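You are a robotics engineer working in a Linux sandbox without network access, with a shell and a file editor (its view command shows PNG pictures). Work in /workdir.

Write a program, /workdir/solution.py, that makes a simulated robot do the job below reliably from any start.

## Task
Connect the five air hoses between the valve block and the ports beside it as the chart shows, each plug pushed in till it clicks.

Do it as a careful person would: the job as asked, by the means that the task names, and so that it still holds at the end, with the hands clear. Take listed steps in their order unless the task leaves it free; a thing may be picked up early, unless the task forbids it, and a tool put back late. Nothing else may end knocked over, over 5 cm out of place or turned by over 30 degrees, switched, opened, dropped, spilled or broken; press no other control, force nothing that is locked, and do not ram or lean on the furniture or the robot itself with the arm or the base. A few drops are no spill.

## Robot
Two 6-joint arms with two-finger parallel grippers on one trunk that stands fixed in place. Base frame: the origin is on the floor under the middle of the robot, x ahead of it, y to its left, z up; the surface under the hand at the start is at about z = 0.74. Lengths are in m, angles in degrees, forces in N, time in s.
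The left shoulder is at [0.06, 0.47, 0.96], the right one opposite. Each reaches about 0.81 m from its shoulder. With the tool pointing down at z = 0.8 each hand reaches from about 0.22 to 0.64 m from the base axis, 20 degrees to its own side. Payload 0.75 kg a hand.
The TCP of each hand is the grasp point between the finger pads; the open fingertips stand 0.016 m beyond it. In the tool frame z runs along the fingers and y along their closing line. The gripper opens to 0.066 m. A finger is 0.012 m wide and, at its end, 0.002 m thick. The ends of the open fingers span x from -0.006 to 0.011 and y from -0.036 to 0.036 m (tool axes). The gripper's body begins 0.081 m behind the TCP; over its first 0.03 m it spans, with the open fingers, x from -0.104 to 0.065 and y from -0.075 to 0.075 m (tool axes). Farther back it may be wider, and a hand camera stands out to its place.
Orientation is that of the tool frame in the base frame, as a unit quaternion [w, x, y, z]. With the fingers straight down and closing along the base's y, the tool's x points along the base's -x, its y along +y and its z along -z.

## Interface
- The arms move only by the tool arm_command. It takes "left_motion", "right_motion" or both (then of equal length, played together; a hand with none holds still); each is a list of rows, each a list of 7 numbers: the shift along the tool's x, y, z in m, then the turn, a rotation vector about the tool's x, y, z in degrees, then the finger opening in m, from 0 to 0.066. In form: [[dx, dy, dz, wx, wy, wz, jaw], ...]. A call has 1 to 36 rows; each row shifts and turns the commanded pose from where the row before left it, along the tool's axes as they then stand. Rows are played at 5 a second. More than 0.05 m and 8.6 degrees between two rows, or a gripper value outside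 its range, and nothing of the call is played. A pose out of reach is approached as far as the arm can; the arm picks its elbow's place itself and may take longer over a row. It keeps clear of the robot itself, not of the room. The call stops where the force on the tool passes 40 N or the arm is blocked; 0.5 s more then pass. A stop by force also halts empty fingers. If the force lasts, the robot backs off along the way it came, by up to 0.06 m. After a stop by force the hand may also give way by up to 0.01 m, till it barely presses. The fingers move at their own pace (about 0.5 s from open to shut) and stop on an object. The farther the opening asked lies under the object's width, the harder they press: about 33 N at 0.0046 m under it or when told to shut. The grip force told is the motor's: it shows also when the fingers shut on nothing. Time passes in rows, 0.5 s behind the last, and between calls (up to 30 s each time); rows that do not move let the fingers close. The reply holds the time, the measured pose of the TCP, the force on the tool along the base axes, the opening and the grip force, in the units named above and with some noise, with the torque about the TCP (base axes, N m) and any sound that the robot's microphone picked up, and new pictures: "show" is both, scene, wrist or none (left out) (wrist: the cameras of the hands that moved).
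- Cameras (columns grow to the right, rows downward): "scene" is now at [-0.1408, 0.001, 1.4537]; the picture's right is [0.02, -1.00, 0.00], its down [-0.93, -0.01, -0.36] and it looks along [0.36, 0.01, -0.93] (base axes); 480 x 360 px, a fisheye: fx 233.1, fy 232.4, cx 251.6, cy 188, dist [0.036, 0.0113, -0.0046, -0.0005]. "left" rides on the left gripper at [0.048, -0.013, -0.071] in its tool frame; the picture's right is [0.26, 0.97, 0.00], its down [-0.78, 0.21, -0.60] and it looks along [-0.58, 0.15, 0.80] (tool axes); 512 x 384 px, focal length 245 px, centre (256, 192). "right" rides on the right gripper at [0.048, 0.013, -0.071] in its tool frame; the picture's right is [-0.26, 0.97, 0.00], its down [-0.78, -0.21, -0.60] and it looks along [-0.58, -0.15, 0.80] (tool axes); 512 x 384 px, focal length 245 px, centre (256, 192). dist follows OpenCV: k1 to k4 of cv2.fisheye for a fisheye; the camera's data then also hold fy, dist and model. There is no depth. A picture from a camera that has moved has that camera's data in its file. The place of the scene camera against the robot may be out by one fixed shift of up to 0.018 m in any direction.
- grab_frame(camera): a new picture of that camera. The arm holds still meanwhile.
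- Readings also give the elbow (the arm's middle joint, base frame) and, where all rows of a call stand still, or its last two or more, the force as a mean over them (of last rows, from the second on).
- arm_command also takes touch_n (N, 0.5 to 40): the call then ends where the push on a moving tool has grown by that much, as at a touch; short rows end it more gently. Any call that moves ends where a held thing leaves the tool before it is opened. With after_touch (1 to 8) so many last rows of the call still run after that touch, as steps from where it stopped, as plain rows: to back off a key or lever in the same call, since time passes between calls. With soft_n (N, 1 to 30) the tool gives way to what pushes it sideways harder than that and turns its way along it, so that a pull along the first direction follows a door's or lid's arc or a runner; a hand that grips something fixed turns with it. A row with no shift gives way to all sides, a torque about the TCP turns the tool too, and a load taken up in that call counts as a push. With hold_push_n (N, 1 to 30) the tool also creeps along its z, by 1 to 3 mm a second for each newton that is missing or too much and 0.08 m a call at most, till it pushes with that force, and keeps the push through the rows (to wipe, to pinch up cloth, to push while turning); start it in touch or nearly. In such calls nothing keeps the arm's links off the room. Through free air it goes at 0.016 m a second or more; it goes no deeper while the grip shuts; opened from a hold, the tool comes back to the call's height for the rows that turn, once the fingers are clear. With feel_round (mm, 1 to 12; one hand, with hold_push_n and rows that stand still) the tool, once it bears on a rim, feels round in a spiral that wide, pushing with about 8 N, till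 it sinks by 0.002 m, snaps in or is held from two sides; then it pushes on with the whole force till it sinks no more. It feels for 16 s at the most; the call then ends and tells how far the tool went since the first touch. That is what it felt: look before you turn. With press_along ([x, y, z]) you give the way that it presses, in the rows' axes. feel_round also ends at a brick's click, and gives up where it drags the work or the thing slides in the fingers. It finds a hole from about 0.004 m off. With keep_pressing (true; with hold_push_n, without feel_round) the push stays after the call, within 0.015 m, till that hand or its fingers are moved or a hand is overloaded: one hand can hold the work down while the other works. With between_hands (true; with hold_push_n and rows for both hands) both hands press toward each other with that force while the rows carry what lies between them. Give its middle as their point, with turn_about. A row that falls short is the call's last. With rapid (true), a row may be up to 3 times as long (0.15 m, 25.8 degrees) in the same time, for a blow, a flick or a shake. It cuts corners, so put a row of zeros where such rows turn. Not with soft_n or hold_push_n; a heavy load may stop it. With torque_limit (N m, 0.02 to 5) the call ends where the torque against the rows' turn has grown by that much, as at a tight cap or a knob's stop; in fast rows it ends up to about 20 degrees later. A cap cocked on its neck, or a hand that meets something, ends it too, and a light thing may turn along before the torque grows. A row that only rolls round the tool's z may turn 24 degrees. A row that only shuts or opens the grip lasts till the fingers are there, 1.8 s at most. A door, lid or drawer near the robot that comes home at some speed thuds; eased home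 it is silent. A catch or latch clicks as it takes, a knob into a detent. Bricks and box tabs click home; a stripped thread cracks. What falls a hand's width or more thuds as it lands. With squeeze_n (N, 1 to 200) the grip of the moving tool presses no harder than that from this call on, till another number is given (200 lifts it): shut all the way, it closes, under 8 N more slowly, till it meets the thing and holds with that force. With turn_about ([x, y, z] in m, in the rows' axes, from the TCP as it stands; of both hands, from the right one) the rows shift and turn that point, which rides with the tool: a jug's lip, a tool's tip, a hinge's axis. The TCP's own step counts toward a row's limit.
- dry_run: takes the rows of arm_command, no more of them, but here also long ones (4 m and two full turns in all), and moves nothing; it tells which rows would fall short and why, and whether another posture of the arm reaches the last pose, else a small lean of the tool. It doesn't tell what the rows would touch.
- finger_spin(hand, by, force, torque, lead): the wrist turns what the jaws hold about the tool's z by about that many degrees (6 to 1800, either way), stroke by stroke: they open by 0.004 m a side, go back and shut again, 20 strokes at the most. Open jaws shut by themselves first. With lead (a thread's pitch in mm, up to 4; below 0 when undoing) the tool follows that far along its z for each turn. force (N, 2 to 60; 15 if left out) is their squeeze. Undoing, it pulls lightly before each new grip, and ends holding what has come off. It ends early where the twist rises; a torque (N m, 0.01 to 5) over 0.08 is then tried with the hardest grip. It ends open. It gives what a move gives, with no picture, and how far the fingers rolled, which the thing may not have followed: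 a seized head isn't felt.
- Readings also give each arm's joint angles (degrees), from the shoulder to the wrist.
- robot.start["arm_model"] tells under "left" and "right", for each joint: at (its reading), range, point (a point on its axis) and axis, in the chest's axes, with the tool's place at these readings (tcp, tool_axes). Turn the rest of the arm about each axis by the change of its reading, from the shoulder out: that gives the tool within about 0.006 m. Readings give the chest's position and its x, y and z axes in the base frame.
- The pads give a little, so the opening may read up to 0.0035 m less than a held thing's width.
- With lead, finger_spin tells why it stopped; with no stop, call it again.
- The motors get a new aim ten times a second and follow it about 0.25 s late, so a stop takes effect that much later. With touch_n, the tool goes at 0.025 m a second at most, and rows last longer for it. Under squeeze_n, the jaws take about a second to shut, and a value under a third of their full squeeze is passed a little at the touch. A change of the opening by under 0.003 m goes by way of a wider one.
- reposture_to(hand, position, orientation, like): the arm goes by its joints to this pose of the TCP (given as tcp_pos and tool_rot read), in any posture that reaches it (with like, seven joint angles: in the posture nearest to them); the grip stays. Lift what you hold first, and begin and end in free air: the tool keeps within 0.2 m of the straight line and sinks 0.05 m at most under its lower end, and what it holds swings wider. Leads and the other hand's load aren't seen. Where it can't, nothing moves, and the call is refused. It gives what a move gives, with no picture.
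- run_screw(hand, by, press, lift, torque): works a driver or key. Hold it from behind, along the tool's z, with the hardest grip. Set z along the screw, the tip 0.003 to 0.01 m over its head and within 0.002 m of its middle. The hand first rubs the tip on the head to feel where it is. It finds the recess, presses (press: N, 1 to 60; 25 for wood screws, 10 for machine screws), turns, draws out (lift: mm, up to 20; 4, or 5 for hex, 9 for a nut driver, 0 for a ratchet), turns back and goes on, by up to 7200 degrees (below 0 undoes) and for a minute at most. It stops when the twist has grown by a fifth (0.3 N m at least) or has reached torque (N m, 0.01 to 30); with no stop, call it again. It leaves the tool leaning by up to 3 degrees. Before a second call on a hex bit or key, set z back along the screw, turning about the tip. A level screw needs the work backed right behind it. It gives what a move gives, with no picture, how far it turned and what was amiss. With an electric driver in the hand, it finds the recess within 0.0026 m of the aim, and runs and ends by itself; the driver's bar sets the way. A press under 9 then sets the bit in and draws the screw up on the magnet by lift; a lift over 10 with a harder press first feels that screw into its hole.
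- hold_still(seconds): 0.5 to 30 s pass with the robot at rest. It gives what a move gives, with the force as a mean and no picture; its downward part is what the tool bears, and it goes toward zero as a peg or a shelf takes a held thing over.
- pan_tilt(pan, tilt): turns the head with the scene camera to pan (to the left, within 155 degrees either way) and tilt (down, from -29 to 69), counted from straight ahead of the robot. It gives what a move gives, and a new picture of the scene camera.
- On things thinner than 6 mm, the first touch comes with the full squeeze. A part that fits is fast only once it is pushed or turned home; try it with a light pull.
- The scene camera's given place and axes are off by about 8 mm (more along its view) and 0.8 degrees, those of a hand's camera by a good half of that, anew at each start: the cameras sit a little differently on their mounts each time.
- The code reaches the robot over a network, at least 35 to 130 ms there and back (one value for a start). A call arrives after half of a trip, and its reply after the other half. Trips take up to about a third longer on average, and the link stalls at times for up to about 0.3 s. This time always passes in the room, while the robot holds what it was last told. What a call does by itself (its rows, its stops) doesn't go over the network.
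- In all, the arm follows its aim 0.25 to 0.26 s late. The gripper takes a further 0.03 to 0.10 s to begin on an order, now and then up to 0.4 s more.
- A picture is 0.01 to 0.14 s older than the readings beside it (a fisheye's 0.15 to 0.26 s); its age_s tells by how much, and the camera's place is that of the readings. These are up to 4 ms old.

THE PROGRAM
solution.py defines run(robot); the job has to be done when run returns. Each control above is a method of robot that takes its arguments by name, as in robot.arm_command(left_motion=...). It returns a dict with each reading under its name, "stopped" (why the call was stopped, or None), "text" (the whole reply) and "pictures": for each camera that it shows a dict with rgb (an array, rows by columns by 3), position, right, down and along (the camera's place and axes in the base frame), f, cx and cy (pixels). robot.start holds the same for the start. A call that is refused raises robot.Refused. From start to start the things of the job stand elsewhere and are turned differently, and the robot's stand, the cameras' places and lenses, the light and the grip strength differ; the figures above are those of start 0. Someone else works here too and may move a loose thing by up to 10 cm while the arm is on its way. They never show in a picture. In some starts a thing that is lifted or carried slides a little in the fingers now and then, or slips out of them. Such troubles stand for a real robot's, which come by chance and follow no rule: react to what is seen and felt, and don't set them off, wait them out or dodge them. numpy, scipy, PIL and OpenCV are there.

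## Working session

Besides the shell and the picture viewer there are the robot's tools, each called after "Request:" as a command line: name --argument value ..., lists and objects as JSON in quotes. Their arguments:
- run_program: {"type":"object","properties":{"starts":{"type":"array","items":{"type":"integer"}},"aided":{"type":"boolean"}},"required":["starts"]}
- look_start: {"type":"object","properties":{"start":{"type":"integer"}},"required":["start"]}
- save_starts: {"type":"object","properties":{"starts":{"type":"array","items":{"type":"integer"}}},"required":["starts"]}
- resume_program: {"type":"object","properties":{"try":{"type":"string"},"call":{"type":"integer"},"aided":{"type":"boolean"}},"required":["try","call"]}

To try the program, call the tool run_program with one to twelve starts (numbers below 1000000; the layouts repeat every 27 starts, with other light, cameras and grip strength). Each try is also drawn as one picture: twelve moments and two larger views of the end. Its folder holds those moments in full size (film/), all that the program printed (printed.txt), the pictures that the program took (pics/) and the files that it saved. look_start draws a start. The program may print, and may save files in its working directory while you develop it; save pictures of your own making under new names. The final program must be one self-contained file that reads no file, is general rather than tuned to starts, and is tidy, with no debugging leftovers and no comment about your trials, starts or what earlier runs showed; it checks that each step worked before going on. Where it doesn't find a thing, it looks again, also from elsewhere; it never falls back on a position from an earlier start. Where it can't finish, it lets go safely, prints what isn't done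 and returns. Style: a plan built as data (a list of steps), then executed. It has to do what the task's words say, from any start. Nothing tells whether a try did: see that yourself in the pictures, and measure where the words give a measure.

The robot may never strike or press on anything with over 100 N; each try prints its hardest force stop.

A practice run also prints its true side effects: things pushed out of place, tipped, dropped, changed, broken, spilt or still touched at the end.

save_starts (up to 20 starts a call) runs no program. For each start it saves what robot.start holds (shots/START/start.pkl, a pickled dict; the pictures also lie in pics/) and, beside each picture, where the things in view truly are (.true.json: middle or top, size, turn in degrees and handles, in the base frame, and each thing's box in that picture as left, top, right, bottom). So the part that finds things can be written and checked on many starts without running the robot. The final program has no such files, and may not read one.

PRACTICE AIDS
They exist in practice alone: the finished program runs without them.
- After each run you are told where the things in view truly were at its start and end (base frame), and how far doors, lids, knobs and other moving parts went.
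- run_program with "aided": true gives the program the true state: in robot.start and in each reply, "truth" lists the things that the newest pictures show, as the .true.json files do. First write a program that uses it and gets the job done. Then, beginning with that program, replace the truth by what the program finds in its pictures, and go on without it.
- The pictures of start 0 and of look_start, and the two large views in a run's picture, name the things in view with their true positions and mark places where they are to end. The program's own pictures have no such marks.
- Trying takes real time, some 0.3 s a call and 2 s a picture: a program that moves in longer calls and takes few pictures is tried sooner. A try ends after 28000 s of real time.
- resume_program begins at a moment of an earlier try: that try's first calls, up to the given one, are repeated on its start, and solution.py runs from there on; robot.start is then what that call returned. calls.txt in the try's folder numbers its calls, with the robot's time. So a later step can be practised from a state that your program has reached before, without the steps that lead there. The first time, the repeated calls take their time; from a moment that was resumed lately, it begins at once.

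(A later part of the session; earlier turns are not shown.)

```bash
cd /workdir && cat src/d_panel.py src/e_plug.py
```

```text
# ---------------------------------------------------------------- the row of ports
# Its frame sits in the mouth of the middle valve: x into the block, y to the left, z up.

PORT_NAMES = ["FOLD", "BACK", "1", "2", "3", "4", "5", "SUCK", "BLOW", "EJECT"]
PORT_Y = np.array([0.265, 0.175, 0.09, 0.045, 0.0, -0.045, -0.09, -0.175, -0.24, -0.305])
HOLE_RADIUS, NUT_RADIUS = 0.0041, 0.0116
LABEL_LOW, LABEL_HIGH, DIGIT_HALF, WORD_HALF = 0.0163, 0.0309, 0.0082, 0.0184
FACE_LOW, FACE_HIGH, VALVE_HALF, POST_HALF = -0.0383, 0.0352, 0.1146, 0.0197
PORT_HEIGHT = 0.045
BRASS = np.array([0.7, 0.2, -0.9])


def port_place(name):
    return Y * PORT_Y[PORT_NAMES.index(name)]


def face_polygon(y, radius, corners):
    angle = np.arange(corners) * 2 * np.pi / corners
    return np.c_[0 * angle, y - radius * np.sin(angle), radius * np.cos(angle)]


def face_rectangle(y, half, low, high):
    return np.array([[0, y + half, high], [0, y - half, high], [0, y - half, low], [0, y + half, low]])


def panel_outline(taken=()):
    """Edges of the faces, labels and free ports."""
    def outline(view, pose):
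        edges = ring_edges(face_rectangle(0, VALVE_HALF, FACE_LOW, FACE_HIGH), ANY)
        for name, y in zip(PORT_NAMES, PORT_Y):
            half = DIGIT_HALF if name.isdigit() else WORD_HALF
            edges += ring_edges(face_rectangle(y, half, LABEL_LOW, LABEL_HIGH), BRIGHT)
            if not name.isdigit():
                edges += ring_edges(face_rectangle(y, POST_HALF, FACE_LOW, 0.012), ANY)[1:]
            if name not in taken:
                edges += ring_edges(face_polygon(y, HOLE_RADIUS, 16), DARK)
                if name != "BLOW":
                    edges += ring_edges(face_polygon(y, NUT_RADIUS, 6), BRASS)
        points, normals, tints = edge_samples(view, pose, edges)
        seen = view.shows(view.project(pose(points))) & (view.pose.inv()(pose(points))[:, 2] > 0.03)
        return points[seen], normals[seen], tints[seen]
    return outline


def find_holes(view, panel, low, high):
    """Pixels of dark holes ringed with brass, within a (y, z) window of the faces."""
    step = 0.001
    z, y = np.mgrid[low[1]:high[1]:step, low[0]:high[0]:step]
    pixels = view.project(panel(np.dstack([0 * y, y, z])))
    face = np.log(cv2.GaussianBlur(view.read(pixels), (0, 0), 1.3) + 8)
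    seen = view.shows(pixels)
    shifts = np.rint(face_polygon(0, 0.0086, 12)[:, :0:-1] / step).astype(int)
    ring = np.array([np.roll(face, -shift, (0, 1)) for shift in shifts])
    counts = np.array([np.roll(seen, -shift, (0, 1)) for shift in shifts])
    darker = np.tanh((ring[..., 0] - face[..., 0]) / 0.5)
    warmer = np.tanh((ring - face) @ BRASS / 0.2)
    brassy = np.tanh((ring @ BRASS - np.median(face[seen] @ BRASS) + 0.1) / 0.2) if seen.any() else 0
    score = ((darker + warmer + brassy) / 3 * counts).sum(0) / np.maximum(counts.sum(0), 7) * seen
    peaks = np.argwhere((score == ndi.maximum_filter(score, 15)) & (score > 0.6))
    peaks = sorted(peaks, key=lambda at: -score[tuple(at)])[:14]
    return np.array([pixels[tuple(at)] for at in peaks]).reshape(-1, 2)


def fit_points(view, points, pixels, expected, spread, pivot):
    """The likeliest pose that puts points on pixels, and how unlikely it is."""
    spread, state = np.array(spread, float), np.zeros(6)

    def moved(state):
        return pivot * Pose(state[:3] * spread[:3], turn(state[3:] * spread[3:])) * pivot.inv() * expected

    def miss(state):
        return (pixels - view.project(moved(state)(points))).ravel() / 2.5

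    for _ in range(3):
        slopes = np.array([(miss(state) - miss(state + step)) * 100 for step in np.eye(6) / 100])
        state += np.linalg.solve(slopes @ slopes.T + np.eye(6), slopes @ miss(state) - state)
    return moved(state), state @ state + miss(state) @ miss(state)


def face_agreement(view, panel):
    """How well the faces under the ports show their colours: blue, grey, black, brass, grey."""
    pixels = view.project(panel(np.c_[0 * PORT_Y, PORT_Y, 0 * PORT_Y - 0.018]))
    colour = np.log(view.read(pixels) + 8)
    warmth = colour[:, 0] - colour[:, 2]
    kind = np.where(warmth < -0.5, -1, np.where(warmth > 0.65, 1, 0))
    wanted = np.array([-1, -1, 0, 0, 0, 0, 0, 0, 1, 0])
    return (np.where(kind == wanted, 0.3, -1.0) * view.shows(pixels)).sum()


def search_panel(view, expected, spread, pivot):
    """The row of ports in a wide view, when its place is known only roughly; or None."""
    holes = find_holes(view, expected, (-0.42, -0.06), (0.40, 0.06))
    ports = np.outer(PORT_Y, Y)
    guess = view.project(expected(ports))
    best, best_score = None, 2.5
    for hole in holes:
        for first in np.flatnonzero(np.linalg.norm(guess - hole, axis=1) < 150):
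            pose = fit_points(view, ports[[first]], hole[None], expected, spread, pivot)[0]
            pairs, cost = {first: hole}, 0.0
            for port in np.argsort(np.abs(PORT_Y - PORT_Y[first]))[1:]:
                gaps = np.linalg.norm(holes - view.project(pose(ports[port])), axis=1)
                if gaps.min() < 22:
                    trial = {**pairs, port: holes[gaps.argmin()]}
                    found = fit_points(view, ports[list(trial)], np.array(list(trial.values())), expected, spread, pivot)
                    if len(pairs) == 1 or found[1] < cost + 12:
                        pairs, (pose, cost) = trial, found
            score = len(pairs) + face_agreement(view, pose) - cost / 12
            if len(pairs) >= 3 and score > best_score:
                best, best_score = pose, score
    if best is None:
        return None
    pose, met = fit_outline(view, panel_outline(), expected, spread, best, pivot, (6, 4, 3, 2))
    return pose if met > 0.4 else None


def track_panel(view, expected, within, spread, taken=()):
    """The row of ports in a view, when its place is nearly known; and how much of its outline is met."""
    shifts = lattice((0, 1), (within, within / 12), (within, within / 12))
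    outline = panel_outline(taken)
    scores = shift_scores(view, outline, expected, shifts) - 0.02 * (shifts ** 2).sum(1) / within ** 2
    return fit_outline(view, outline, expected, spread, expected.shifted(shifts[scores.argmax()]), Pose(view.tool.p))


# ---------------------------------------------------------------- plugs
# A plug's frame sits in the middle of its coloured body: x toward the nose, z out of a flat.

TINTS = {"white": np.array([0.1, 0.3, 0.6]), "blue": np.array([-0.9, 0.1, 0.8]), "red": np.array([1.0, -0.8, -0.2]),
         "yellow": np.array([0.45, 0.65, -1.0]), "green": np.array([-0.7, 1.0, -0.3])}
# Profiles as (x, radius); the body has eight flats, its radius is that of their corners.
PROFILE = np.array([[-0.0138, 0.0076], [-0.0115, 0.00866], [0.0120, 0.00866], [0.0140, 0.0068],
                    [-0.0228, 0.0034], [-0.0185, 0.0051], [-0.0138, 0.0051],
                    [0.0140, 0.0036], [0.0258, 0.0036], [0.0270, 0.0025]])
BODY, TAIL, NOSE = PROFILE[:4], PROFILE[4:7], PROFILE[7:]
PLUG_RADIUS, HOSE_RADIUS, TIP = 0.008, 0.003, X * 0.027
# Chroma of the table top: red over green, and yellow over blue.
WOOD = np.array([0.13, 0.25])
PLAN_STEP = 0.0015


def lathe(profile, corners):
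    angle = (np.arange(corners) + 0.5) * 2 * np.pi / corners
    return np.array([[x, r * np.cos(a), r * np.sin(a)] for x, r in profile for a in angle])


def hull_of(view, pose, points):
    """Those points that make the silhouette of a convex body, clockwise in the picture."""
    pixels = view.project(pose(points)).astype(np.float32)
    return points[cv2.convexHull(pixels, returnPoints=False)[:, 0]]


def plug_outline(colour, held=False):
    def outline(view, pose):
        eye, tint = pose.inv()(view.pose.p), TINTS[colour]
        hulls = [hull_of(view, pose, lathe(*part)) for part in ((BODY, 8), (TAIL, 20), (NOSE, 16))]
        shapes = [view.project(pose(hull)).astype(np.float32) for hull in hulls]
        nearness = [0, 1 if eye[0] < BODY[0, 0] else -1, 1 if eye[0] > BODY[-1, 0] else -1]
        parts = []
        for part, hull in enumerate(hulls):
            points, normals, tints = edge_samples(view, pose, ring_edges(hull, ANY if part else tint), 2)
            pixels = view.project(pose(points))
            depth = np.array([[cv2.pointPolygonTest(shape, tuple(pixel), True) for pixel in pixels] for shape in shapes])
            seen = view.shows(pixels) | (held & (points[:, 1] * np.sign(eye[1]) < 0.005))
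            for other in range(3):
                if nearness[other] > nearness[part]:
                    seen &= depth[other] < -1
            if part and colour != "white":
                tints[depth[0] > 0] = -tint
            parts.append((points[seen], normals[seen], tints[seen]))
        return [np.concatenate(column) for column in zip(*parts)]
    return outline


def silhouette(view, pose, points):
    return np.rint(np.clip(view.project(pose(hull_of(view, pose, points))), -2e4, 2e4)).astype(np.int32)


def hide(view, pose, points, margin=2):
    """Marks the silhouette of a convex body as hiding what lies behind it."""
    points = points[view.pose.inv()(pose(points))[:, 2] > 0.01]
    if len(points) > 2:
        shape = silhouette(view, pose, points)
        cv2.fillConvexPoly(view.hidden, shape, 1)
        cv2.polylines(view.hidden, [shape], True, 1, 2 * margin)


def colour_masks(view):
    """For each hose colour, the pixels that show it. The table top serves as the colour reference."""
    log = np.log(view.rgb + 8)
    shade = np.dstack([log[..., 0] - log[..., 1], log[..., :2].mean(2) - log[..., 2], log.mean(2)])
    wood = (np.abs(shade[..., :2] - WOOD) < [0.1, 0.15]).all(2) & (shade[..., 2] > 4) & (view.hidden == 0)
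    shade -= np.median(shade[wood], 0) if wood.sum() > 2000 else np.r_[WOOD, 4.7]
    nearby = cv2.blur(shade[..., 2] * wood, (61, 61)) / (cv2.blur(wood.astype(np.float32), (61, 61)) + 0.02)
    red, yellow, light = shade[..., 0], shade[..., 1], shade[..., 2] - nearby
    masks = {"red": (red > 0.27) & (yellow < 0.7 * red),
             "green": (red < -0.3) & (yellow > 0.5 * red - 0.03),
             "blue": (yellow < -0.45) & (red < -0.1),
             "yellow": (yellow > 0.24 - 0.25 * np.clip(light, 0, 0.6)) & (np.abs(red + 0.04) < 0.18),
             "white": (light > 0.15) & (np.abs(yellow + 0.26) < 0.16) & (np.abs(red + 0.14) < 0.12)}
    return {colour: mask.astype(np.float32) for colour, mask in masks.items()}


def colour_share(view, mask, points):
    """The share of the visible points that show a colour; a half where too few are visible."""
    pixels = view.project(points)
    seen = view.shows(pixels)
    return float(view.read(pixels[seen], mask).mean()) if seen.sum() > 2 else 0.5


def body_share(view, mask, plug):
    return colour_share(view, mask, plug(lattice((0.008, 0.002), (0.004, 0.002), (0, 1)) + [0.002, 0, 0.006]))


def rim_share(view, mask, plug):
    return colour_share(view, mask, plug(lattice((0.012, 0.003), (0.014, 0.028), (0, 1))))


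def crowding(view, masks, colours, thing, height=0.0):
    """The share of the span of the open fingers round a thing, up to a height over it, that hoses take up."""
    span = lattice((0.009, 0.002), (0.015, 0.001), (height / 2, 0.006)) + [0.002, 0, height / 2]
    return sum(colour_share(view, masks[colour], level(thing)(span)) for colour in colours)


def bare_share(view, colour, plug):
    """The share of a plug's body that no other hose covers. Hides the plug's metal parts in the view."""
    masks, body = view.masks or colour_masks(view), np.zeros_like(view.hidden)
    cv2.fillConvexPoly(body, silhouette(view, plug, lathe(BODY * [1, 0.88], 8)), 1)
    hide(view, plug, lathe(np.r_[TAIL, [[-0.035, 0.005]]], 8))
    hide(view, plug, lathe(NOSE, 8))
    body = (body > 0) & (view.hidden == 0)
    if body.sum() < 50:
        return 1.0
    if colour == "white":
        return 1 - sum(mask[body].mean() for other, mask in masks.items() if other != colour)
    return masks[colour][body].mean()


def hose_share(view, mask, plug):
    run = np.arange(0.004, 0.02, 0.002)[:, None]
    return max(colour_share(view, mask, plug(X * TAIL[0, 0] + run * [-1, bend, -0.1]))
               for bend in np.arange(-0.45, 0.5, 0.15))


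def plan_of(view, mask, window, half):
    """A mask as it would be seen from straight above a window of the table, and the places of its cells."""
    x, y = np.mgrid[-half[0]:half[0]:PLAN_STEP, -half[1]:half[1]:PLAN_STEP]
    places = window(np.dstack([x, y, 0 * x]))
    pixels = view.project(places)
    return view.read(pixels, mask) * view.shows(pixels), places


def plug_shape(along, across):
    """Weights that answer to a plug's body with its hose behind it."""
    outside = np.maximum(np.abs(along) - 0.013, across - PLUG_RADIUS)
    body, rim = outside < 0, (outside > 0.003) & (outside < 0.008)
    hose = (np.abs(along + 0.031) < 0.007) & (across < HOSE_RADIUS)
    return body / body.sum() - rim / rim.sum() + 0.15 * hose / hose.sum()


def hose_shape(along, across):
    """Weights that answer to a straight piece of hose."""
    core = (np.abs(along) < 0.012) * np.maximum(0, 1 - (across / HOSE_RADIUS) ** 2)
    flanks = (np.abs(along) < 0.012) & (across > 0.005) & (across < 0.009)
    return core / core.sum() - 1.5 * flanks / flanks.sum()


def matches(plan, places, shape, least, count):
    """Places and headings at which a shape fits the plan, the best first."""
    x, y = np.mgrid[-26:27, -26:27] * PLAN_STEP
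    headings, answers = np.arange(0, 360, 15), []
    for heading in headings:
        along, across, _ = np.moveaxis(np.dstack([x, y, 0 * x]) @ turn(Z * heading), 2, 0)
        answers.append(cv2.filter2D(plan, -1, shape(along, np.abs(across)), borderType=cv2.BORDER_CONSTANT))
    best, which = np.max(answers, 0), np.argmax(answers, 0)
    for _ in range(count):
        at = np.unravel_index(best.argmax(), best.shape)
        if best[at] < least:
            break
        best[np.linalg.norm(places - places[at], axis=2) < 0.016] = 0
        yield places[at], headings[which[at]]


def find_plugs(view, mask, colour, window, half, raised=False):
    """Plugs of one colour that lie in a window of the table, as (quality, pose)."""
    outline, shifts, found = plug_outline(colour), lattice((0.004, 0.001), (0.004, 0.001), (0, 1)), []
    spread = [0.005, 0.005, 0.005, 15, 10, 8] if raised else [0.005, 0.005, 0.002, 4, 3, 8]
    for place, lie in matches(*plan_of(view, mask, window, half), plug_shape, 0.4, 4):
        fits = []
        for heading in (lie, lie + 180):
            poses = [Pose(place, window.R @ turn(Z * (heading + more))) for more in range(-24, 25, 8)]
            scores = np.array([shift_scores(view, outline, pose, shifts) for pose in poses])
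            which, shift = np.unravel_index(scores.argmax(), scores.shape)
            plug, met = fit_outline(view, outline, poses[which].shifted(shifts[shift]), spread, reaches=(4, 3, 2))
            fits.append((met + 0.2 * hose_share(view, mask, plug) - 0.5 * rim_share(view, mask, plug), plug))
        quality, plug = max(fits, key=lambda fit: fit[0])
        if quality > 0.55 and body_share(view, mask, plug) > 0.45:
            found.append((quality, plug))
    return found


def find_hose(view, masks, colour, window, half):
    """Pieces of one hose in a window of the table, as (crowding by the other hoses, pose)."""
    pieces = [Pose(place, window.R @ turn(Z * heading))
              for place, heading in matches(*plan_of(view, masks[colour], window, half), hose_shape, 0.5, 24)]
    return [(crowding(view, masks, set(TINTS) - {colour}, piece), piece) for piece in pieces]


def track_held(view, colour, expected, within):
    """Where a plug sits between the fingers (tool frame), and how much of its outline is met."""
    outline, spread = plug_outline(colour, held=True), [0.003, 0.0004, 0.003, 3, 6, 1]
    along, side = unit(expected.R[:, 0] * [1, 0, 1]), Y * np.sign(expected.R[1, 1])
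    centred = view.tool * Pose(expected.p * [1, 0, 1], np.c_[along, side, np.cross(along, side)])
    shifts = lattice((within, within / 8), (0, 1), (within, within / 8)) @ centred.R.T
    fits = [fit_outline(view, outline, centred, spread, reaches=(3, 2, 2))]
    for tilt in (0, -8, 8, -16, 16, -28, 28):
        pose = centred * Pose(R=turn(Y * tilt))
        scores = shift_scores(view, outline, pose, shifts)
        for _ in range(2):
            shift = shifts[scores.argmax()]
            scores[np.linalg.norm(shifts - shift, axis=1) < 0.003] = -1
            fits.append(fit_outline(view, outline, pose.shifted(shift), spread, reaches=(4, 3, 2)))
        if max(met for _, met in fits) > 0.65:
            break
    plug, met = max(fits, key=lambda fit: fit[1] - np.linalg.norm(centred.gap_to(fit[0]) * ([10] * 3 + [0.002] * 3)))
    return view.tool.inv() * plug, met
```

```bash
cd /workdir && cat src/f_hand.py src/g_cal.py src/g_room.py
```

```text
# ---------------------------------------------------------------- a hand

WIDE = 0.066
FINGERS_DOWN = np.diag([-1.0, 1.0, -1.0])
# Spread of an arm's faults: six joint zeros, the wrist's sag, the tool's and the shoulder's place.
FAULT_SPREAD = np.r_[1, 1, 1, 3, 3, 3, 5, np.full(3, 0.002), np.full(3, 0.002)]
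# Degrees by which the joints trail their aims: by friction alone, and for each metre that the hand is held out.
FRICTION_LAG = np.array([0.14, 0, 0.1, 0.14, 0.14, 0.14])
LOADED_FRICTION_LAG, SAG = np.array([0, 1.55, 1.1, 0, 0, 0]), np.array([0, 2.4, 1.2, 0, 0, 0])
# N m for each degree that a joint is kept from its aim.
STIFFNESS = np.array([1.3, 4.6, 3.9, 1.3, 2.5, 0.3])


class Stuck(Exception):
    """A step could not be done as planned."""


def attitude(yaw=0.0, pitch=0.0, lean=0.0):
    """Tool axes: the fingers point down and `pitch` toward the heading `yaw`, leaning about that heading."""
    return turn(Z * yaw) @ turn(X * lean) @ turn(Y * -pitch) @ FINGERS_DOWN


class Hand:
    """An arm with its gripper and camera. Poses are true ones: readings corrected by the known faults."""

    def __init__(self, robot, name):
        start = robot.start
        self.robot, self.name, self.side = robot, name, 1 if name == "left" else -1
        self.arm = Kinematics(start["arm_model"][name], Pose(start["chest position"]))
        self.faults = np.zeros(len(FAULT_SPREAD))
        self.note(start)
        self.aim, self.adrift, self.jaw = self.read, True, WIDE
        self.drag, self.trim, self.push = np.zeros(6), np.zeros(6), np.zeros(3)
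        view = View(start["pictures"][name])
        self.stated_mount = self.mount = self.read.inv() * view.pose
        self.focal, self.finger_views = view.focal, []
        self.rest = Pose([0.30, 0.38 * self.side, TABLE + 0.24], attitude())

    def note(self, reply):
        w, x, y, z = reply[f"{self.name}_tool_rot"]
        self.read = Pose(reply[f"{self.name}_tcp_pos"], Rotation.from_quat([x, y, z, w]).as_matrix())
        self.q = self.arm.refine(np.array(reply[f"{self.name}_joint angles"])[self.arm.used], self.read)
        self.force = np.array(reply[f"{self.name}_contact_force"])
        self.opening, self.squeeze = reply[f"{self.name}_opening"], reply[f"{self.name}_grasp_force"]
        self.clicked = any(sound in str(reply.get("heard")) for sound in ("snap", "click"))
        self.reply = reply

    def joint_faults(self, q):
        tool, jacobian = self.arm.forward(q)
        lever = np.degrees(jacobian[2]) + np.cross(jacobian[3:].T, tool.R @ Z * -0.12)[:, 2]
        return self.faults[:6] + self.faults[6] * lever * [0, 0, 0, 1, 1, 0]

    def pose_at(self, q):
        return Pose(self.faults[10:]) * self.arm.forward(q + self.joint_faults(q))[0] * Pose(self.faults[7:10])

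    @property
    def pose(self):
        return self.pose_at(self.q)

    def joints_for(self, pose):
        """Joint readings at which the tool truly has this pose."""
        q = self.arm.posture(Pose(-self.faults[10:]) * pose * Pose(-self.faults[7:10]))
        if q is None:
            raise Stuck(f"the {self.name} arm cannot reach {np.round(pose.p, 3)}")
        return q - self.joint_faults(q - self.faults[:6])

    def ease(self, pose):
        """Degrees by which a pose keeps clear of a stretched arm, a straight wrist and the joints' ends."""
        q = self.arm.posture(pose)
        if q is None:
            return -90.0
        q -= self.faults[:6]
        ends = np.minimum(q - self.arm.range[:, 0], self.arm.range[:, 1] - q).min()
        return min((q[2] - 20) / 2, q[4] - 8, (130 - abs(q[3])) / 3, ends - 6)

    def route(self, q, pose, via=(), pace=1.0):
        """Joint readings on the way to a pose. The tool runs straight from point to point, and the
        wrist turns evenly: between the first and the last point of `via`, if there are several."""
        goal = self.joints_for(pose)
        corners = np.array([self.pose_at(q).p, *via, pose.p])
        lengths = np.linalg.norm(np.diff(corners, axis=0), axis=1) + 1e-6
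        shares = lengths * ([0, *np.ones(len(via) - 1), 0] if len(via) > 1 else 1)
        marks = np.r_[0, np.cumsum(shares)] / shares.sum()
        path = [q]
        for leg, length in enumerate(lengths):
            swing = np.abs(goal - q).max() * (marks[leg + 1] - marks[leg])
            for along in np.linspace(0, 1, int(max(length / 0.035, swing / 7.5) / pace) + 2)[1:]:
                wrist = (q + (goal - q) * np.interp(along, (0, 1), marks[leg:leg + 2]))[3:]
                near = np.r_[path[-1][:3], wrist]
                gap = corners[leg] + (corners[leg + 1] - corners[leg]) * along - self.pose_at(near).p
                path.append(self.arm.refine(near, self.arm.forward(near)[0].shifted(gap), joints=3))
        return np.array(path[:-1] + [goal])

    def play(self, aims, rest=0, **options):
        """Sends a series of aims (in the robot's own reckoning) as rows. Tells why they were stopped."""
        rows = []
        for aim in aims:
            gap = self.aim.gap_to(aim)
            count = int(max(np.linalg.norm(gap[:3]) / 0.048, np.linalg.norm(gap[3:]) / 8.4)) + 1
            for _ in range(count):
                after = self.aim.moved(gap / count)
                step, self.aim = self.aim.inv() * after, after
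                rows.append([*step.p.tolist(), *turn_of(step.R).tolist(), self.jaw])
        rows += [[0.0] * 6 + [self.jaw]] * rest
        show = options.pop("show", "none")
        for first in range(0, len(rows), 36):
            motion = {f"{self.name}_motion": rows[first:first + 36]}
            self.note(self.robot.arm_command(**motion, **options, show=show if first + 36 >= len(rows) else "none"))
            if self.reply["stopped"]:
                self.adrift = True
                break
        return self.reply["stopped"]

    def aim_for(self, q):
        """The aim that brings the joints to q, against weight and friction, and gives the wanted push."""
        levers = np.degrees(self.arm.forward(q)[1][:3])
        friction = self.drag * (FRICTION_LAG + LOADED_FRICTION_LAG * np.abs(levers[2]))
        return self.arm.forward(q + SAG * levers[2] + friction + self.trim + self.push @ levers / STIFFNESS)[0]

    def anchor(self):
        """Sets the robot's aim, which a stop leaves unknown, so that the tool stays where it is."""
        self.drag, self.push = np.zeros(6), np.zeros(3)
        self.aim, self.adrift = self.aim_for(self.q), False
        x, y, z, w = Rotation.from_matrix(self.aim.R).as_quat()
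        try:
            self.note(self.robot.reposture_to(hand=self.name, position=self.aim.p.tolist(), orientation=[w, x, y, z],
                                              like=list(self.reply[f"{self.name}_joint angles"])))
        except self.robot.Refused:
            self.aim, self.adrift = self.read, True

    def go(self, pose, via=(), jaw=None, pace=1.0, rest=1, touch=None, push=0.0, free=True, look=False):
        """Moves to a pose and ends there with a push. Moves that end in `free` air trim the aim.

        With `look` it returns the camera's view; with `touch`, whether that force ended the move."""
        if self.adrift:
            self.anchor()
        path, aims = self.route(self.q, pose, via, pace), []
        self.jaw = self.jaw if jaw is None else float(jaw)
        for left, before, q in zip(range(len(path) - 1, 0, -1), path, path[1:]):
            self.drag = np.clip(self.drag + (q - before) / 0.08, -1, 1)
            self.trim *= np.exp(-np.abs(q - before) / 12)
            self.push += (push - self.push) / left
            aims.append(self.aim_for(q))
        if touch:
            return bool(self.play(aims, rest, touch_n=touch))
        stopped = self.play(aims, rest + look, show="wrist" if look else "none")
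        if stopped:
            raise Stuck(f"the {self.name} arm was {stopped}")
        if free:
            self.trim = np.clip(self.trim + 0.6 * np.clip(path[-1] - self.q, -0.4, 0.4), -0.7, 0.7)
        return self.view() if look else None

    def settle(self, pose, within, across):
        """Corrects till the fingertips are where the pose wants them, as seen along `across`."""
        for _ in range(5):
            if np.linalg.norm(np.cross(pose(Z * 0.012) - self.pose(Z * 0.012), across)) < within:
                break
            self.go(pose)

    def grip(self, jaw):
        """Opens or shuts the fingers; once more if a stop has halted them."""
        self.jaw = float(jaw)
        if self.play([], rest=4):
            self.play([], rest=4)

    def look(self):
        self.play([], rest=1, show="wrist")
        return self.view()

    def view(self):
        """The hand camera's latest picture."""
        view = View(self.reply["pictures"][self.name])
        view.q, view.opening = self.q, self.opening
        return self.place(view)

    def place(self, view):
        """Gives a view the camera's pose and lens as they are now known, and masks the fingers."""
        view.tool = self.pose_at(view.q)
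        view.pose, view.focal = view.tool * self.mount, self.focal
        view.hidden = cv2.dilate(finger_mask(view, view.tool, view.opening), np.ones((5, 5), np.uint8))
        return view


# ---------------------------------------------------------------- calibration

def find_mount(hand, views):
    """Where the camera truly sits on the gripper, from the outline of the fingers."""
    stated, shifts = hand.stated_mount, lattice(*[(0.012, 0.001)] * 3)
    scores = -0.002 * ((shifts / 0.004) ** 2).sum(1)
    for view in views:
        view.pose, view.focal, view.hidden = stated, hand.focal, np.zeros_like(view.hidden)
        scores += shift_scores(view, finger_outline(view.opening), Pose(), shifts)
    start = Pose(shifts[scores.argmax()])
    fits = [fit_outline(view, finger_outline(view.opening), Pose(), [0.004] * 3 + [0.5] * 3, start, stated, (6, 4, 2))
            for view in views]
    gaps = [Pose().gap_to(pose) for pose, met in fits if met > 0.85 * max(met for _, met in fits)]
    hand.mount = Pose().moved(np.median(gaps, 0)).inv() * stated


def fit_faults(hands, sightings, panel):
    """Finds the arms' faults and the row's place from sightings (hand, joints, tool in the row's frame)."""
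    def unpack(values):
        for hand, faults in zip(hands, values[4:].reshape(2, -1)):
            hand.faults = faults * FAULT_SPREAD
        return Pose(panel.p + values[:3] * 0.01, turn(Z * values[3]))

    def misses(values):
        row = unpack(values)
        gaps = np.array([hand.pose_at(q).gap_to(row * tool) for hand, q, tool in sightings]) / ([0.0015] * 3 + [0.4] * 3)
        gaps /= (1 + (gaps ** 2).mean(1, keepdims=True) / 4) ** 0.35
        return np.r_[gaps.ravel(), values[4:], values[3] / 2, (row.p[2] - TABLE - PORT_HEIGHT) / 0.003]

    first = np.r_[np.zeros(3), turn_of(panel.R)[2], np.concatenate([hand.faults / FAULT_SPREAD for hand in hands])]
    return unpack(least_squares(misses, first, max_nfev=15, x_scale=10.0).x)


# ---------------------------------------------------------------- room for the gripper

# Boxes (low corner, high corner) in the frame of the row of ports: the blocks, and what stands on them.
FIXTURE = [([0, y - half, -PORT_HEIGHT], [0.05, y + half, FACE_HIGH])
           for y, half in ((0.22, 0.065), (0, 0.115), (-0.175, 0.02), (-0.24, 0.02), (-0.305, 0.02))]
FIXTURE += [([0.01, -0.105, FACE_HIGH], [0.05, 0.105, 0.088]), ([0.008, -0.32, FACE_HIGH], [0.04, -0.16, 0.095]),
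            ([0.012, 0.285, -0.012], [0.04, 0.325, 0.014])]
# Where a plug's middle is held, in the tool frame.
SEAT = np.array([0.003, 0.0, 0.008])
# Sections through a finger: z, least x, most x, thickness.
FINGER_SECTIONS = np.array([[0.0156, -0.0026, 0.0078, 0.002], [-0.002, -0.009, 0.011, 0.010], [-0.02, -0.016, 0.0142, 0.018],
                            [-0.032, -0.02, 0.019, 0.023], [-0.043, -0.022, 0.0235, 0.027], [-0.06, -0.026, 0.0235, 0.03]])
GRIPPER_BODY = np.r_[lattice((0.035, 0.0175), (0.075, 0.025), (0.015, 0.015)) + [0, 0, -0.096],
                     lattice((0.084, 0.021), (0.025, 0.025), (0.015, 0.015)) + [-0.02, 0, -0.096]]


def finger_hull(opening):
    """Points on the outside of both fingers; the first four are the corners of their tips."""
    return np.array([[x, side * (opening / 2 + thickness), z]
                     for z, *ends, thickness in FINGER_SECTIONS for x in ends for side in (1, -1)] +
                    [[np.mean(ends), side * (opening / 2 + thickness), z]
                     for z, *ends, thickness in FINGER_SECTIONS for side in (1, -1)])


def seated_box(port):
    return port_place(port) - [0.04, PLUG_RADIUS, PLUG_RADIUS], port_place(port) + [0, PLUG_RADIUS, PLUG_RADIUS]


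def clearance(tool, opening, boxes):
    """The least gap between the gripper and the boxes; the body is given a wider berth than the fingers."""
    low, high = np.array(boxes, float).transpose(1, 0, 2)
    gaps = []
    for points, berth in ((finger_hull(opening), 0), (GRIPPER_BODY, 0.003)):
        points = tool(points)[:, None]
        out = np.maximum(low - points, points - high)
        gaps.append((np.linalg.norm(np.maximum(out, 0), axis=2) + np.minimum(out.max(2), 0)).min() - berth)
    return min(gaps)


def level(plug):
    """The plug's pose without its roll."""
    nose = plug.R[:, 0]
    side = unit(np.cross(Z, nose))
    return Pose(plug.p, np.c_[nose, side, np.cross(nose, side)])


class Grasp:
    """One way for a hand to take hold of a plug, or a piece of hose, that lies on the table."""

    def __init__(self, hand, thing, radius, table, flip, pitch, lean, play):
        self.hand, self.radius, self.flip, self.pitch, self.lean = hand, radius, flip, pitch, lean
        self.play, self.jaw = play, 2 * radius + play
        thing = level(thing)
        R = thing.R @ attitude(flip, pitch, lean)
        self.up = thing.R @ attitude(flip, 0, lean) @ -Z
        self.held = Pose(SEAT, attitude(flip, pitch).T)
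        tool, floor = Pose(thing.p - R @ SEAT, R), min(thing.p[2] - PLUG_RADIUS, table + 0.001) - 0.0005
        lifts = (max(0, floor - tool(finger_hull(opening))[:, 2].min()) for opening in (self.jaw, 2 * radius))
        self.open, self.shut = (tool.shifted(self.up * lift / self.up[2]) for lift in lifts)
        self.above = self.open.shifted(self.up * 0.045)
```

```bash
cd /workdir && cat src/h_cell.py
```

```text
# ---------------------------------------------------------------- the bench

# Looks at the ports for calibration: (y aimed at, yaw, pitch, lean, distance), for the left hand.
CALIBRATION_LOOKS = [(0.06, -5, 35, -15, 0.19), (0.10, 35, 20, 0, 0.22), (0.14, 25, 8, 15, 0.22),
                     (0.16, -5, 15, -18, 0.20), (0.12, -40, 25, 0, 0.22), (0.02, -35, 5, 12, 0.22),
                     (0.08, 0, 25, 0, 0.16)]
# Places from which the table is searched, in the frame of the ports.
STATIONS = [(-0.20, y, 0.17) for y in (0.31, 0.155, 0.0, -0.16, -0.32)]
MORE_STATIONS = [(x, y, height) for x, height in ((-0.13, 0.12), (-0.25, 0.13))
                 for y in (0.38, 0.24, 0.08, -0.08, -0.24, -0.39)]
TRAVEL_HEIGHT = TABLE + 0.17
CELL = 0.004


class Bench:
    """What is known of the ports and the hoses, and the looking that finds it out."""

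    def __init__(self, robot):
        self.hands = [Hand(robot, "left"), Hand(robot, "right")]
        self.panel, self.sightings = None, []
        self.taken = {}
        self.last_seen = {colour: [] for colour in TINTS}
        self.phantoms = {colour: [] for colour in TINTS}
        x, y = np.mgrid[-0.3:0.0:CELL, -0.47:0.41:CELL]
        self.cells = np.dstack([x, y, 0 * x + 0.004 - PORT_HEIGHT])
        self.cover = {colour: np.zeros(x.shape, bool) for colour in TINTS}

    @property
    def table(self):
        return self.panel.p[2] - PORT_HEIGHT

    def boxes(self):
        return FIXTURE + [seated_box(port) for port in self.taken]

    def clearance(self, tool, opening):
        return clearance(self.panel.inv() * tool, opening, self.boxes())

    def travel(self, hand, pose, up=Z, **options):
        """Takes an empty hand to a pose over everything on the table, with the other hand out of the way."""
        for other in self.hands:
            if other is not hand:
                self.park(other)
        return self.fly(hand, pose, up, **options)

    def fly(self, hand, pose, up=Z, **options):
        away = unit(Z - hand.pose.R[:, 2] * [2, 2, 1])
        if self.panel and self.clearance(hand.pose, WIDE) < 0.004:
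            hand.go(hand.pose.shifted(away * 0.03 - X * 0.025), pace=0.5)
        if hand.jaw < WIDE and hand.pose.p[2] < TRAVEL_HEIGHT - 0.03:
            hand.grip(WIDE)
        via = [end.p + way * max(0, TRAVEL_HEIGHT - end.p[2]) / way[2] for end, way in ((hand.pose, away), (pose, up))]
        return hand.go(pose, via, **options)

    def park(self, hand):
        if np.linalg.norm(hand.pose.p - hand.rest.p) > 0.06:
            self.fly(hand, hand.rest, jaw=WIDE)

    def find_panel(self):
        """Finds the row of ports roughly with each hand's camera, from as many places as it takes."""
        for hand in sorted(self.hands, key=lambda hand: -hand.pose.p[1] * hand.side):
            pose = Pose(hand.rest.p + [0.03, -0.03 * hand.side, 0], attitude(-20 * hand.side, 20))
            hand.finger_views = [hand.go(pose, jaw=jaw, look=True) for jaw in (WIDE, 0.04, 0.018)]
            find_mount(hand, hand.finger_views)
        for hand in self.hands:
            self.first_sighting(hand)

    def first_sighting(self, hand):
        for x, y in ((0.37, 0.08), (0.35, 0.2), (0.41, 0.0), (0.31, 0.12), (0.44, 0.14), (0.34, -0.06)):
            pose = Pose([x, y * hand.side, TABLE + 0.14], attitude(-10 * hand.side, 40))
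            view = self.travel(hand, pose, jaw=WIDE, look=True)
            for ahead in (0.15, 0.20, 0.11, 0.26):
                expected = Pose([x + ahead, 0, TABLE + PORT_HEIGHT])
                seen = search_panel(view, expected, [0.04, 0.12, 0.012, 4, 4, 5], Pose(view.tool.p))
                if seen:
                    self.sightings.append((hand, view.q, seen.inv() * view.tool))
                    self.panel = fit_faults(self.hands, self.sightings, self.panel or Pose(seen.p))
                    return
        raise Stuck(f"the {hand.name} camera did not find the ports")

    def calibrate(self, name):
        """Learns the lens, the camera's seat and the arm's faults from several looks at the ports."""
        hand, looks = next(hand for hand in self.hands if hand.name == name), []
        for y, yaw, pitch, lean, distance in CALIBRATION_LOOKS:
            R = self.panel.R @ attitude(yaw * hand.side, pitch, lean * hand.side)
            back = R @ (unit([-0.36, 0, 0.93]) * distance + hand.mount.p * [1, 0, 1])
            poses = (Pose(self.panel(Y * (y + more) * hand.side) - back, R) for more in np.arange(0, 0.2, 0.03))
            pose = next((pose for pose in poses if hand.ease(pose) > 4), None)
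            if pose is None:
                continue
            view = hand.go(pose, look=True) if looks else self.travel(hand, pose, jaw=WIDE, look=True)
            seen = search_panel(view, self.panel, [0.015] * 3 + [4] * 3, Pose(view.tool.p))
            if seen:
                looks.append((view, view.pose.inv() * seen))
                self.sightings.append((hand, view.q, seen.inv() * view.tool))
                self.panel = fit_faults(self.hands, self.sightings, self.panel)
        if len(looks) < 2:
            raise Stuck(f"the {hand.name} camera saw the ports too seldom")
        spread = [0.02] * 3 + [5] * 3
        for view, seen in looks:
            fit_outline(view, panel_outline(), view.pose * seen, spread + [0.04], pivot=view.pose, reaches=(3, 3, 2))
        hand.focal = np.median([view.focal for view, _ in looks], 0)
        find_mount(hand, hand.finger_views)
        self.sightings = [sighting for sighting in self.sightings if sighting[0] is not hand]
        for view, seen in looks:
            hand.place(view)
            seen = fit_outline(view, panel_outline(), view.pose * seen, spread, pivot=view.pose, reaches=(7, 5, 3, 2))[0]
            self.sightings.append((hand, view.q, seen.inv() * view.tool))
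        self.panel = fit_faults(self.hands, self.sightings, self.panel)

    def table_masks(self, view):
        """Hides the fixture and the seated plugs in a view, and sorts the rest by colour."""
        if view.masks is None:
            shares = lattice((0.5, 0.25), (0.5, 0.05), (0.5, 0.25)) + 0.5
            for low, high in self.boxes():
                low = np.add(low, X * 0.004)
                hide(view, self.panel, low + (high - low) * shares, 1)
            view.masks = colour_masks(view)
        return view.masks

    def look_down(self, station):
        """Looks at the table from above, and notes where hoses cover it."""
        place = self.panel(station)
        hand = self.hands[int(place[1] < 0)]
        view = self.travel(hand, Pose(place, attitude(-10 * hand.side)), jaw=WIDE, look=True)
        masks = self.table_masks(view)
        pixels = view.project(self.panel(self.cells))
        seen = view.shows(pixels) & (np.abs(self.cells[..., 1] - station[1]) < 0.25)
        for colour, mask in masks.items():
            self.cover[colour][seen] = view.read(pixels, cv2.blur(mask, (3, 3)))[seen] > 0.3
        return view

    def search_from(self, station, colours):
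        """The plugs that are seen from a station, as (colour, quality, pose)."""
        view = self.look_down(station)
        window = self.panel * Pose([-0.135, np.clip(station[1], -0.27, 0.27), PLUG_RADIUS - PORT_HEIGHT])
        return [(colour, *found) for colour in colours
                for found in find_plugs(view, view.masks[colour], colour, window, (0.195, 0.21))]

    def loose_count(self, colour):
        return 2 - list(self.taken.values()).count(colour)

    def survey(self, colours):
        """Searches the table till the loose plugs of these colours are seen; first where they last were."""
        hints = [self.panel.inv()(plug.p)[1] for colour in colours for plug in self.last_seen[colour]]
        first = sorted(STATIONS, key=lambda station: min([abs(station[1] - y) > 0.085 for y in hints], default=0))
        found = {colour: [] for colour in colours}
        for count, station in enumerate(first + MORE_STATIONS, 1):
            for colour, quality, plug in self.search_from(station, colours):
                quality -= 0.1 * sum(np.linalg.norm(place - plug.p) < 0.015 for place in self.phantoms[colour])
                rivals = [fit for fit in found[colour] if np.linalg.norm(fit[1].p - plug.p) < 0.015]
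                others = [fit for fit in found[colour] if fit not in rivals]
                found[colour] = sorted(others + [max(rivals + [(quality, plug)], key=lambda fit: fit[0])], key=lambda fit: -fit[0])
            sure = 0.72 if count < len(STATIONS) else 0.62
            if all(sum(quality > sure for quality, _ in found[colour]) >= self.loose_count(colour) for colour in colours):
                break
        for colour in colours:
            self.last_seen[colour] = [plug for _, plug in found[colour][:self.loose_count(colour)]]
        return {colour: self.last_seen[colour] for colour in colours}

    def spot_plug(self, view, colour, expected):
        """The plug of this colour near the expected pose in a close view, on the table or raised on hoses."""
        mask, found = self.table_masks(view)[colour], []
        for height in (0, 0.012, 0.026, 0.042):
            window = Pose([*expected.p[:2], self.table + PLUG_RADIUS + height])
            found += [(quality - height - np.linalg.norm(plug.p - expected.p), plug)
                      for quality, plug in find_plugs(view, mask, colour, window, (0.07, 0.07), height > 0)]
            if any(quality > 0.8 for quality, _ in found):
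                break
        if not found:
            self.phantoms[colour].append(expected.p)
            raise Stuck(f"the {colour} plug is no longer where it was seen")
        return max(found, key=lambda fit: fit[0])[1]

    def hose_near(self, view, colour, place, within):
        window = Pose([*place[:2], self.table + 2 * HOSE_RADIUS])
        return find_hose(view, self.table_masks(view), colour, window, (within, within))

    def spot_hose(self, view, colour, expected):
        """The piece of this hose that lies nearest to the expected pose in a close view."""
        pieces = [piece for _, piece in self.hose_near(view, colour, expected.p, 0.05)]
        if not pieces:
            raise Stuck(f"the {colour} hose is no longer where it was seen")
        piece = min(pieces, key=lambda piece: np.linalg.norm(piece.p - expected.p))
        along = np.clip(piece.inv()(expected.p)[0], -0.008, 0.008)
        return piece * Pose(X * along, turn(Z * 180 * (piece.R[:, 0] @ expected.R[:, 0] < 0)))

    def plug_in_port(self, view, colour, port):
        """The row of ports in a view, and how far the plug of this colour stands out of its port; or None."""
        panel = track_panel(view, self.panel, 0.005, [0.002] * 3 + [0.5] * 3, self.taken)[0]
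        home, mask, fits = panel * Pose(port_place(port) - X * BODY[-1, 0]), colour_masks(view)[colour], []
        for out in (0, 0.003, 0.006, 0.009):
            plug, met = fit_outline(view, plug_outline(colour), home * Pose(X * -out), [0.002, 0.0006, 0.0006, 12, 3, 3],
                                    pivot=home * Pose(X * 0.018))
            if met > 0.3 and body_share(view, mask, plug) > 0.2:
                fits.append((met - 8 * out, -home.inv()(plug.p)[0]))
        return (panel, max(fits)[1]) if fits else None
```

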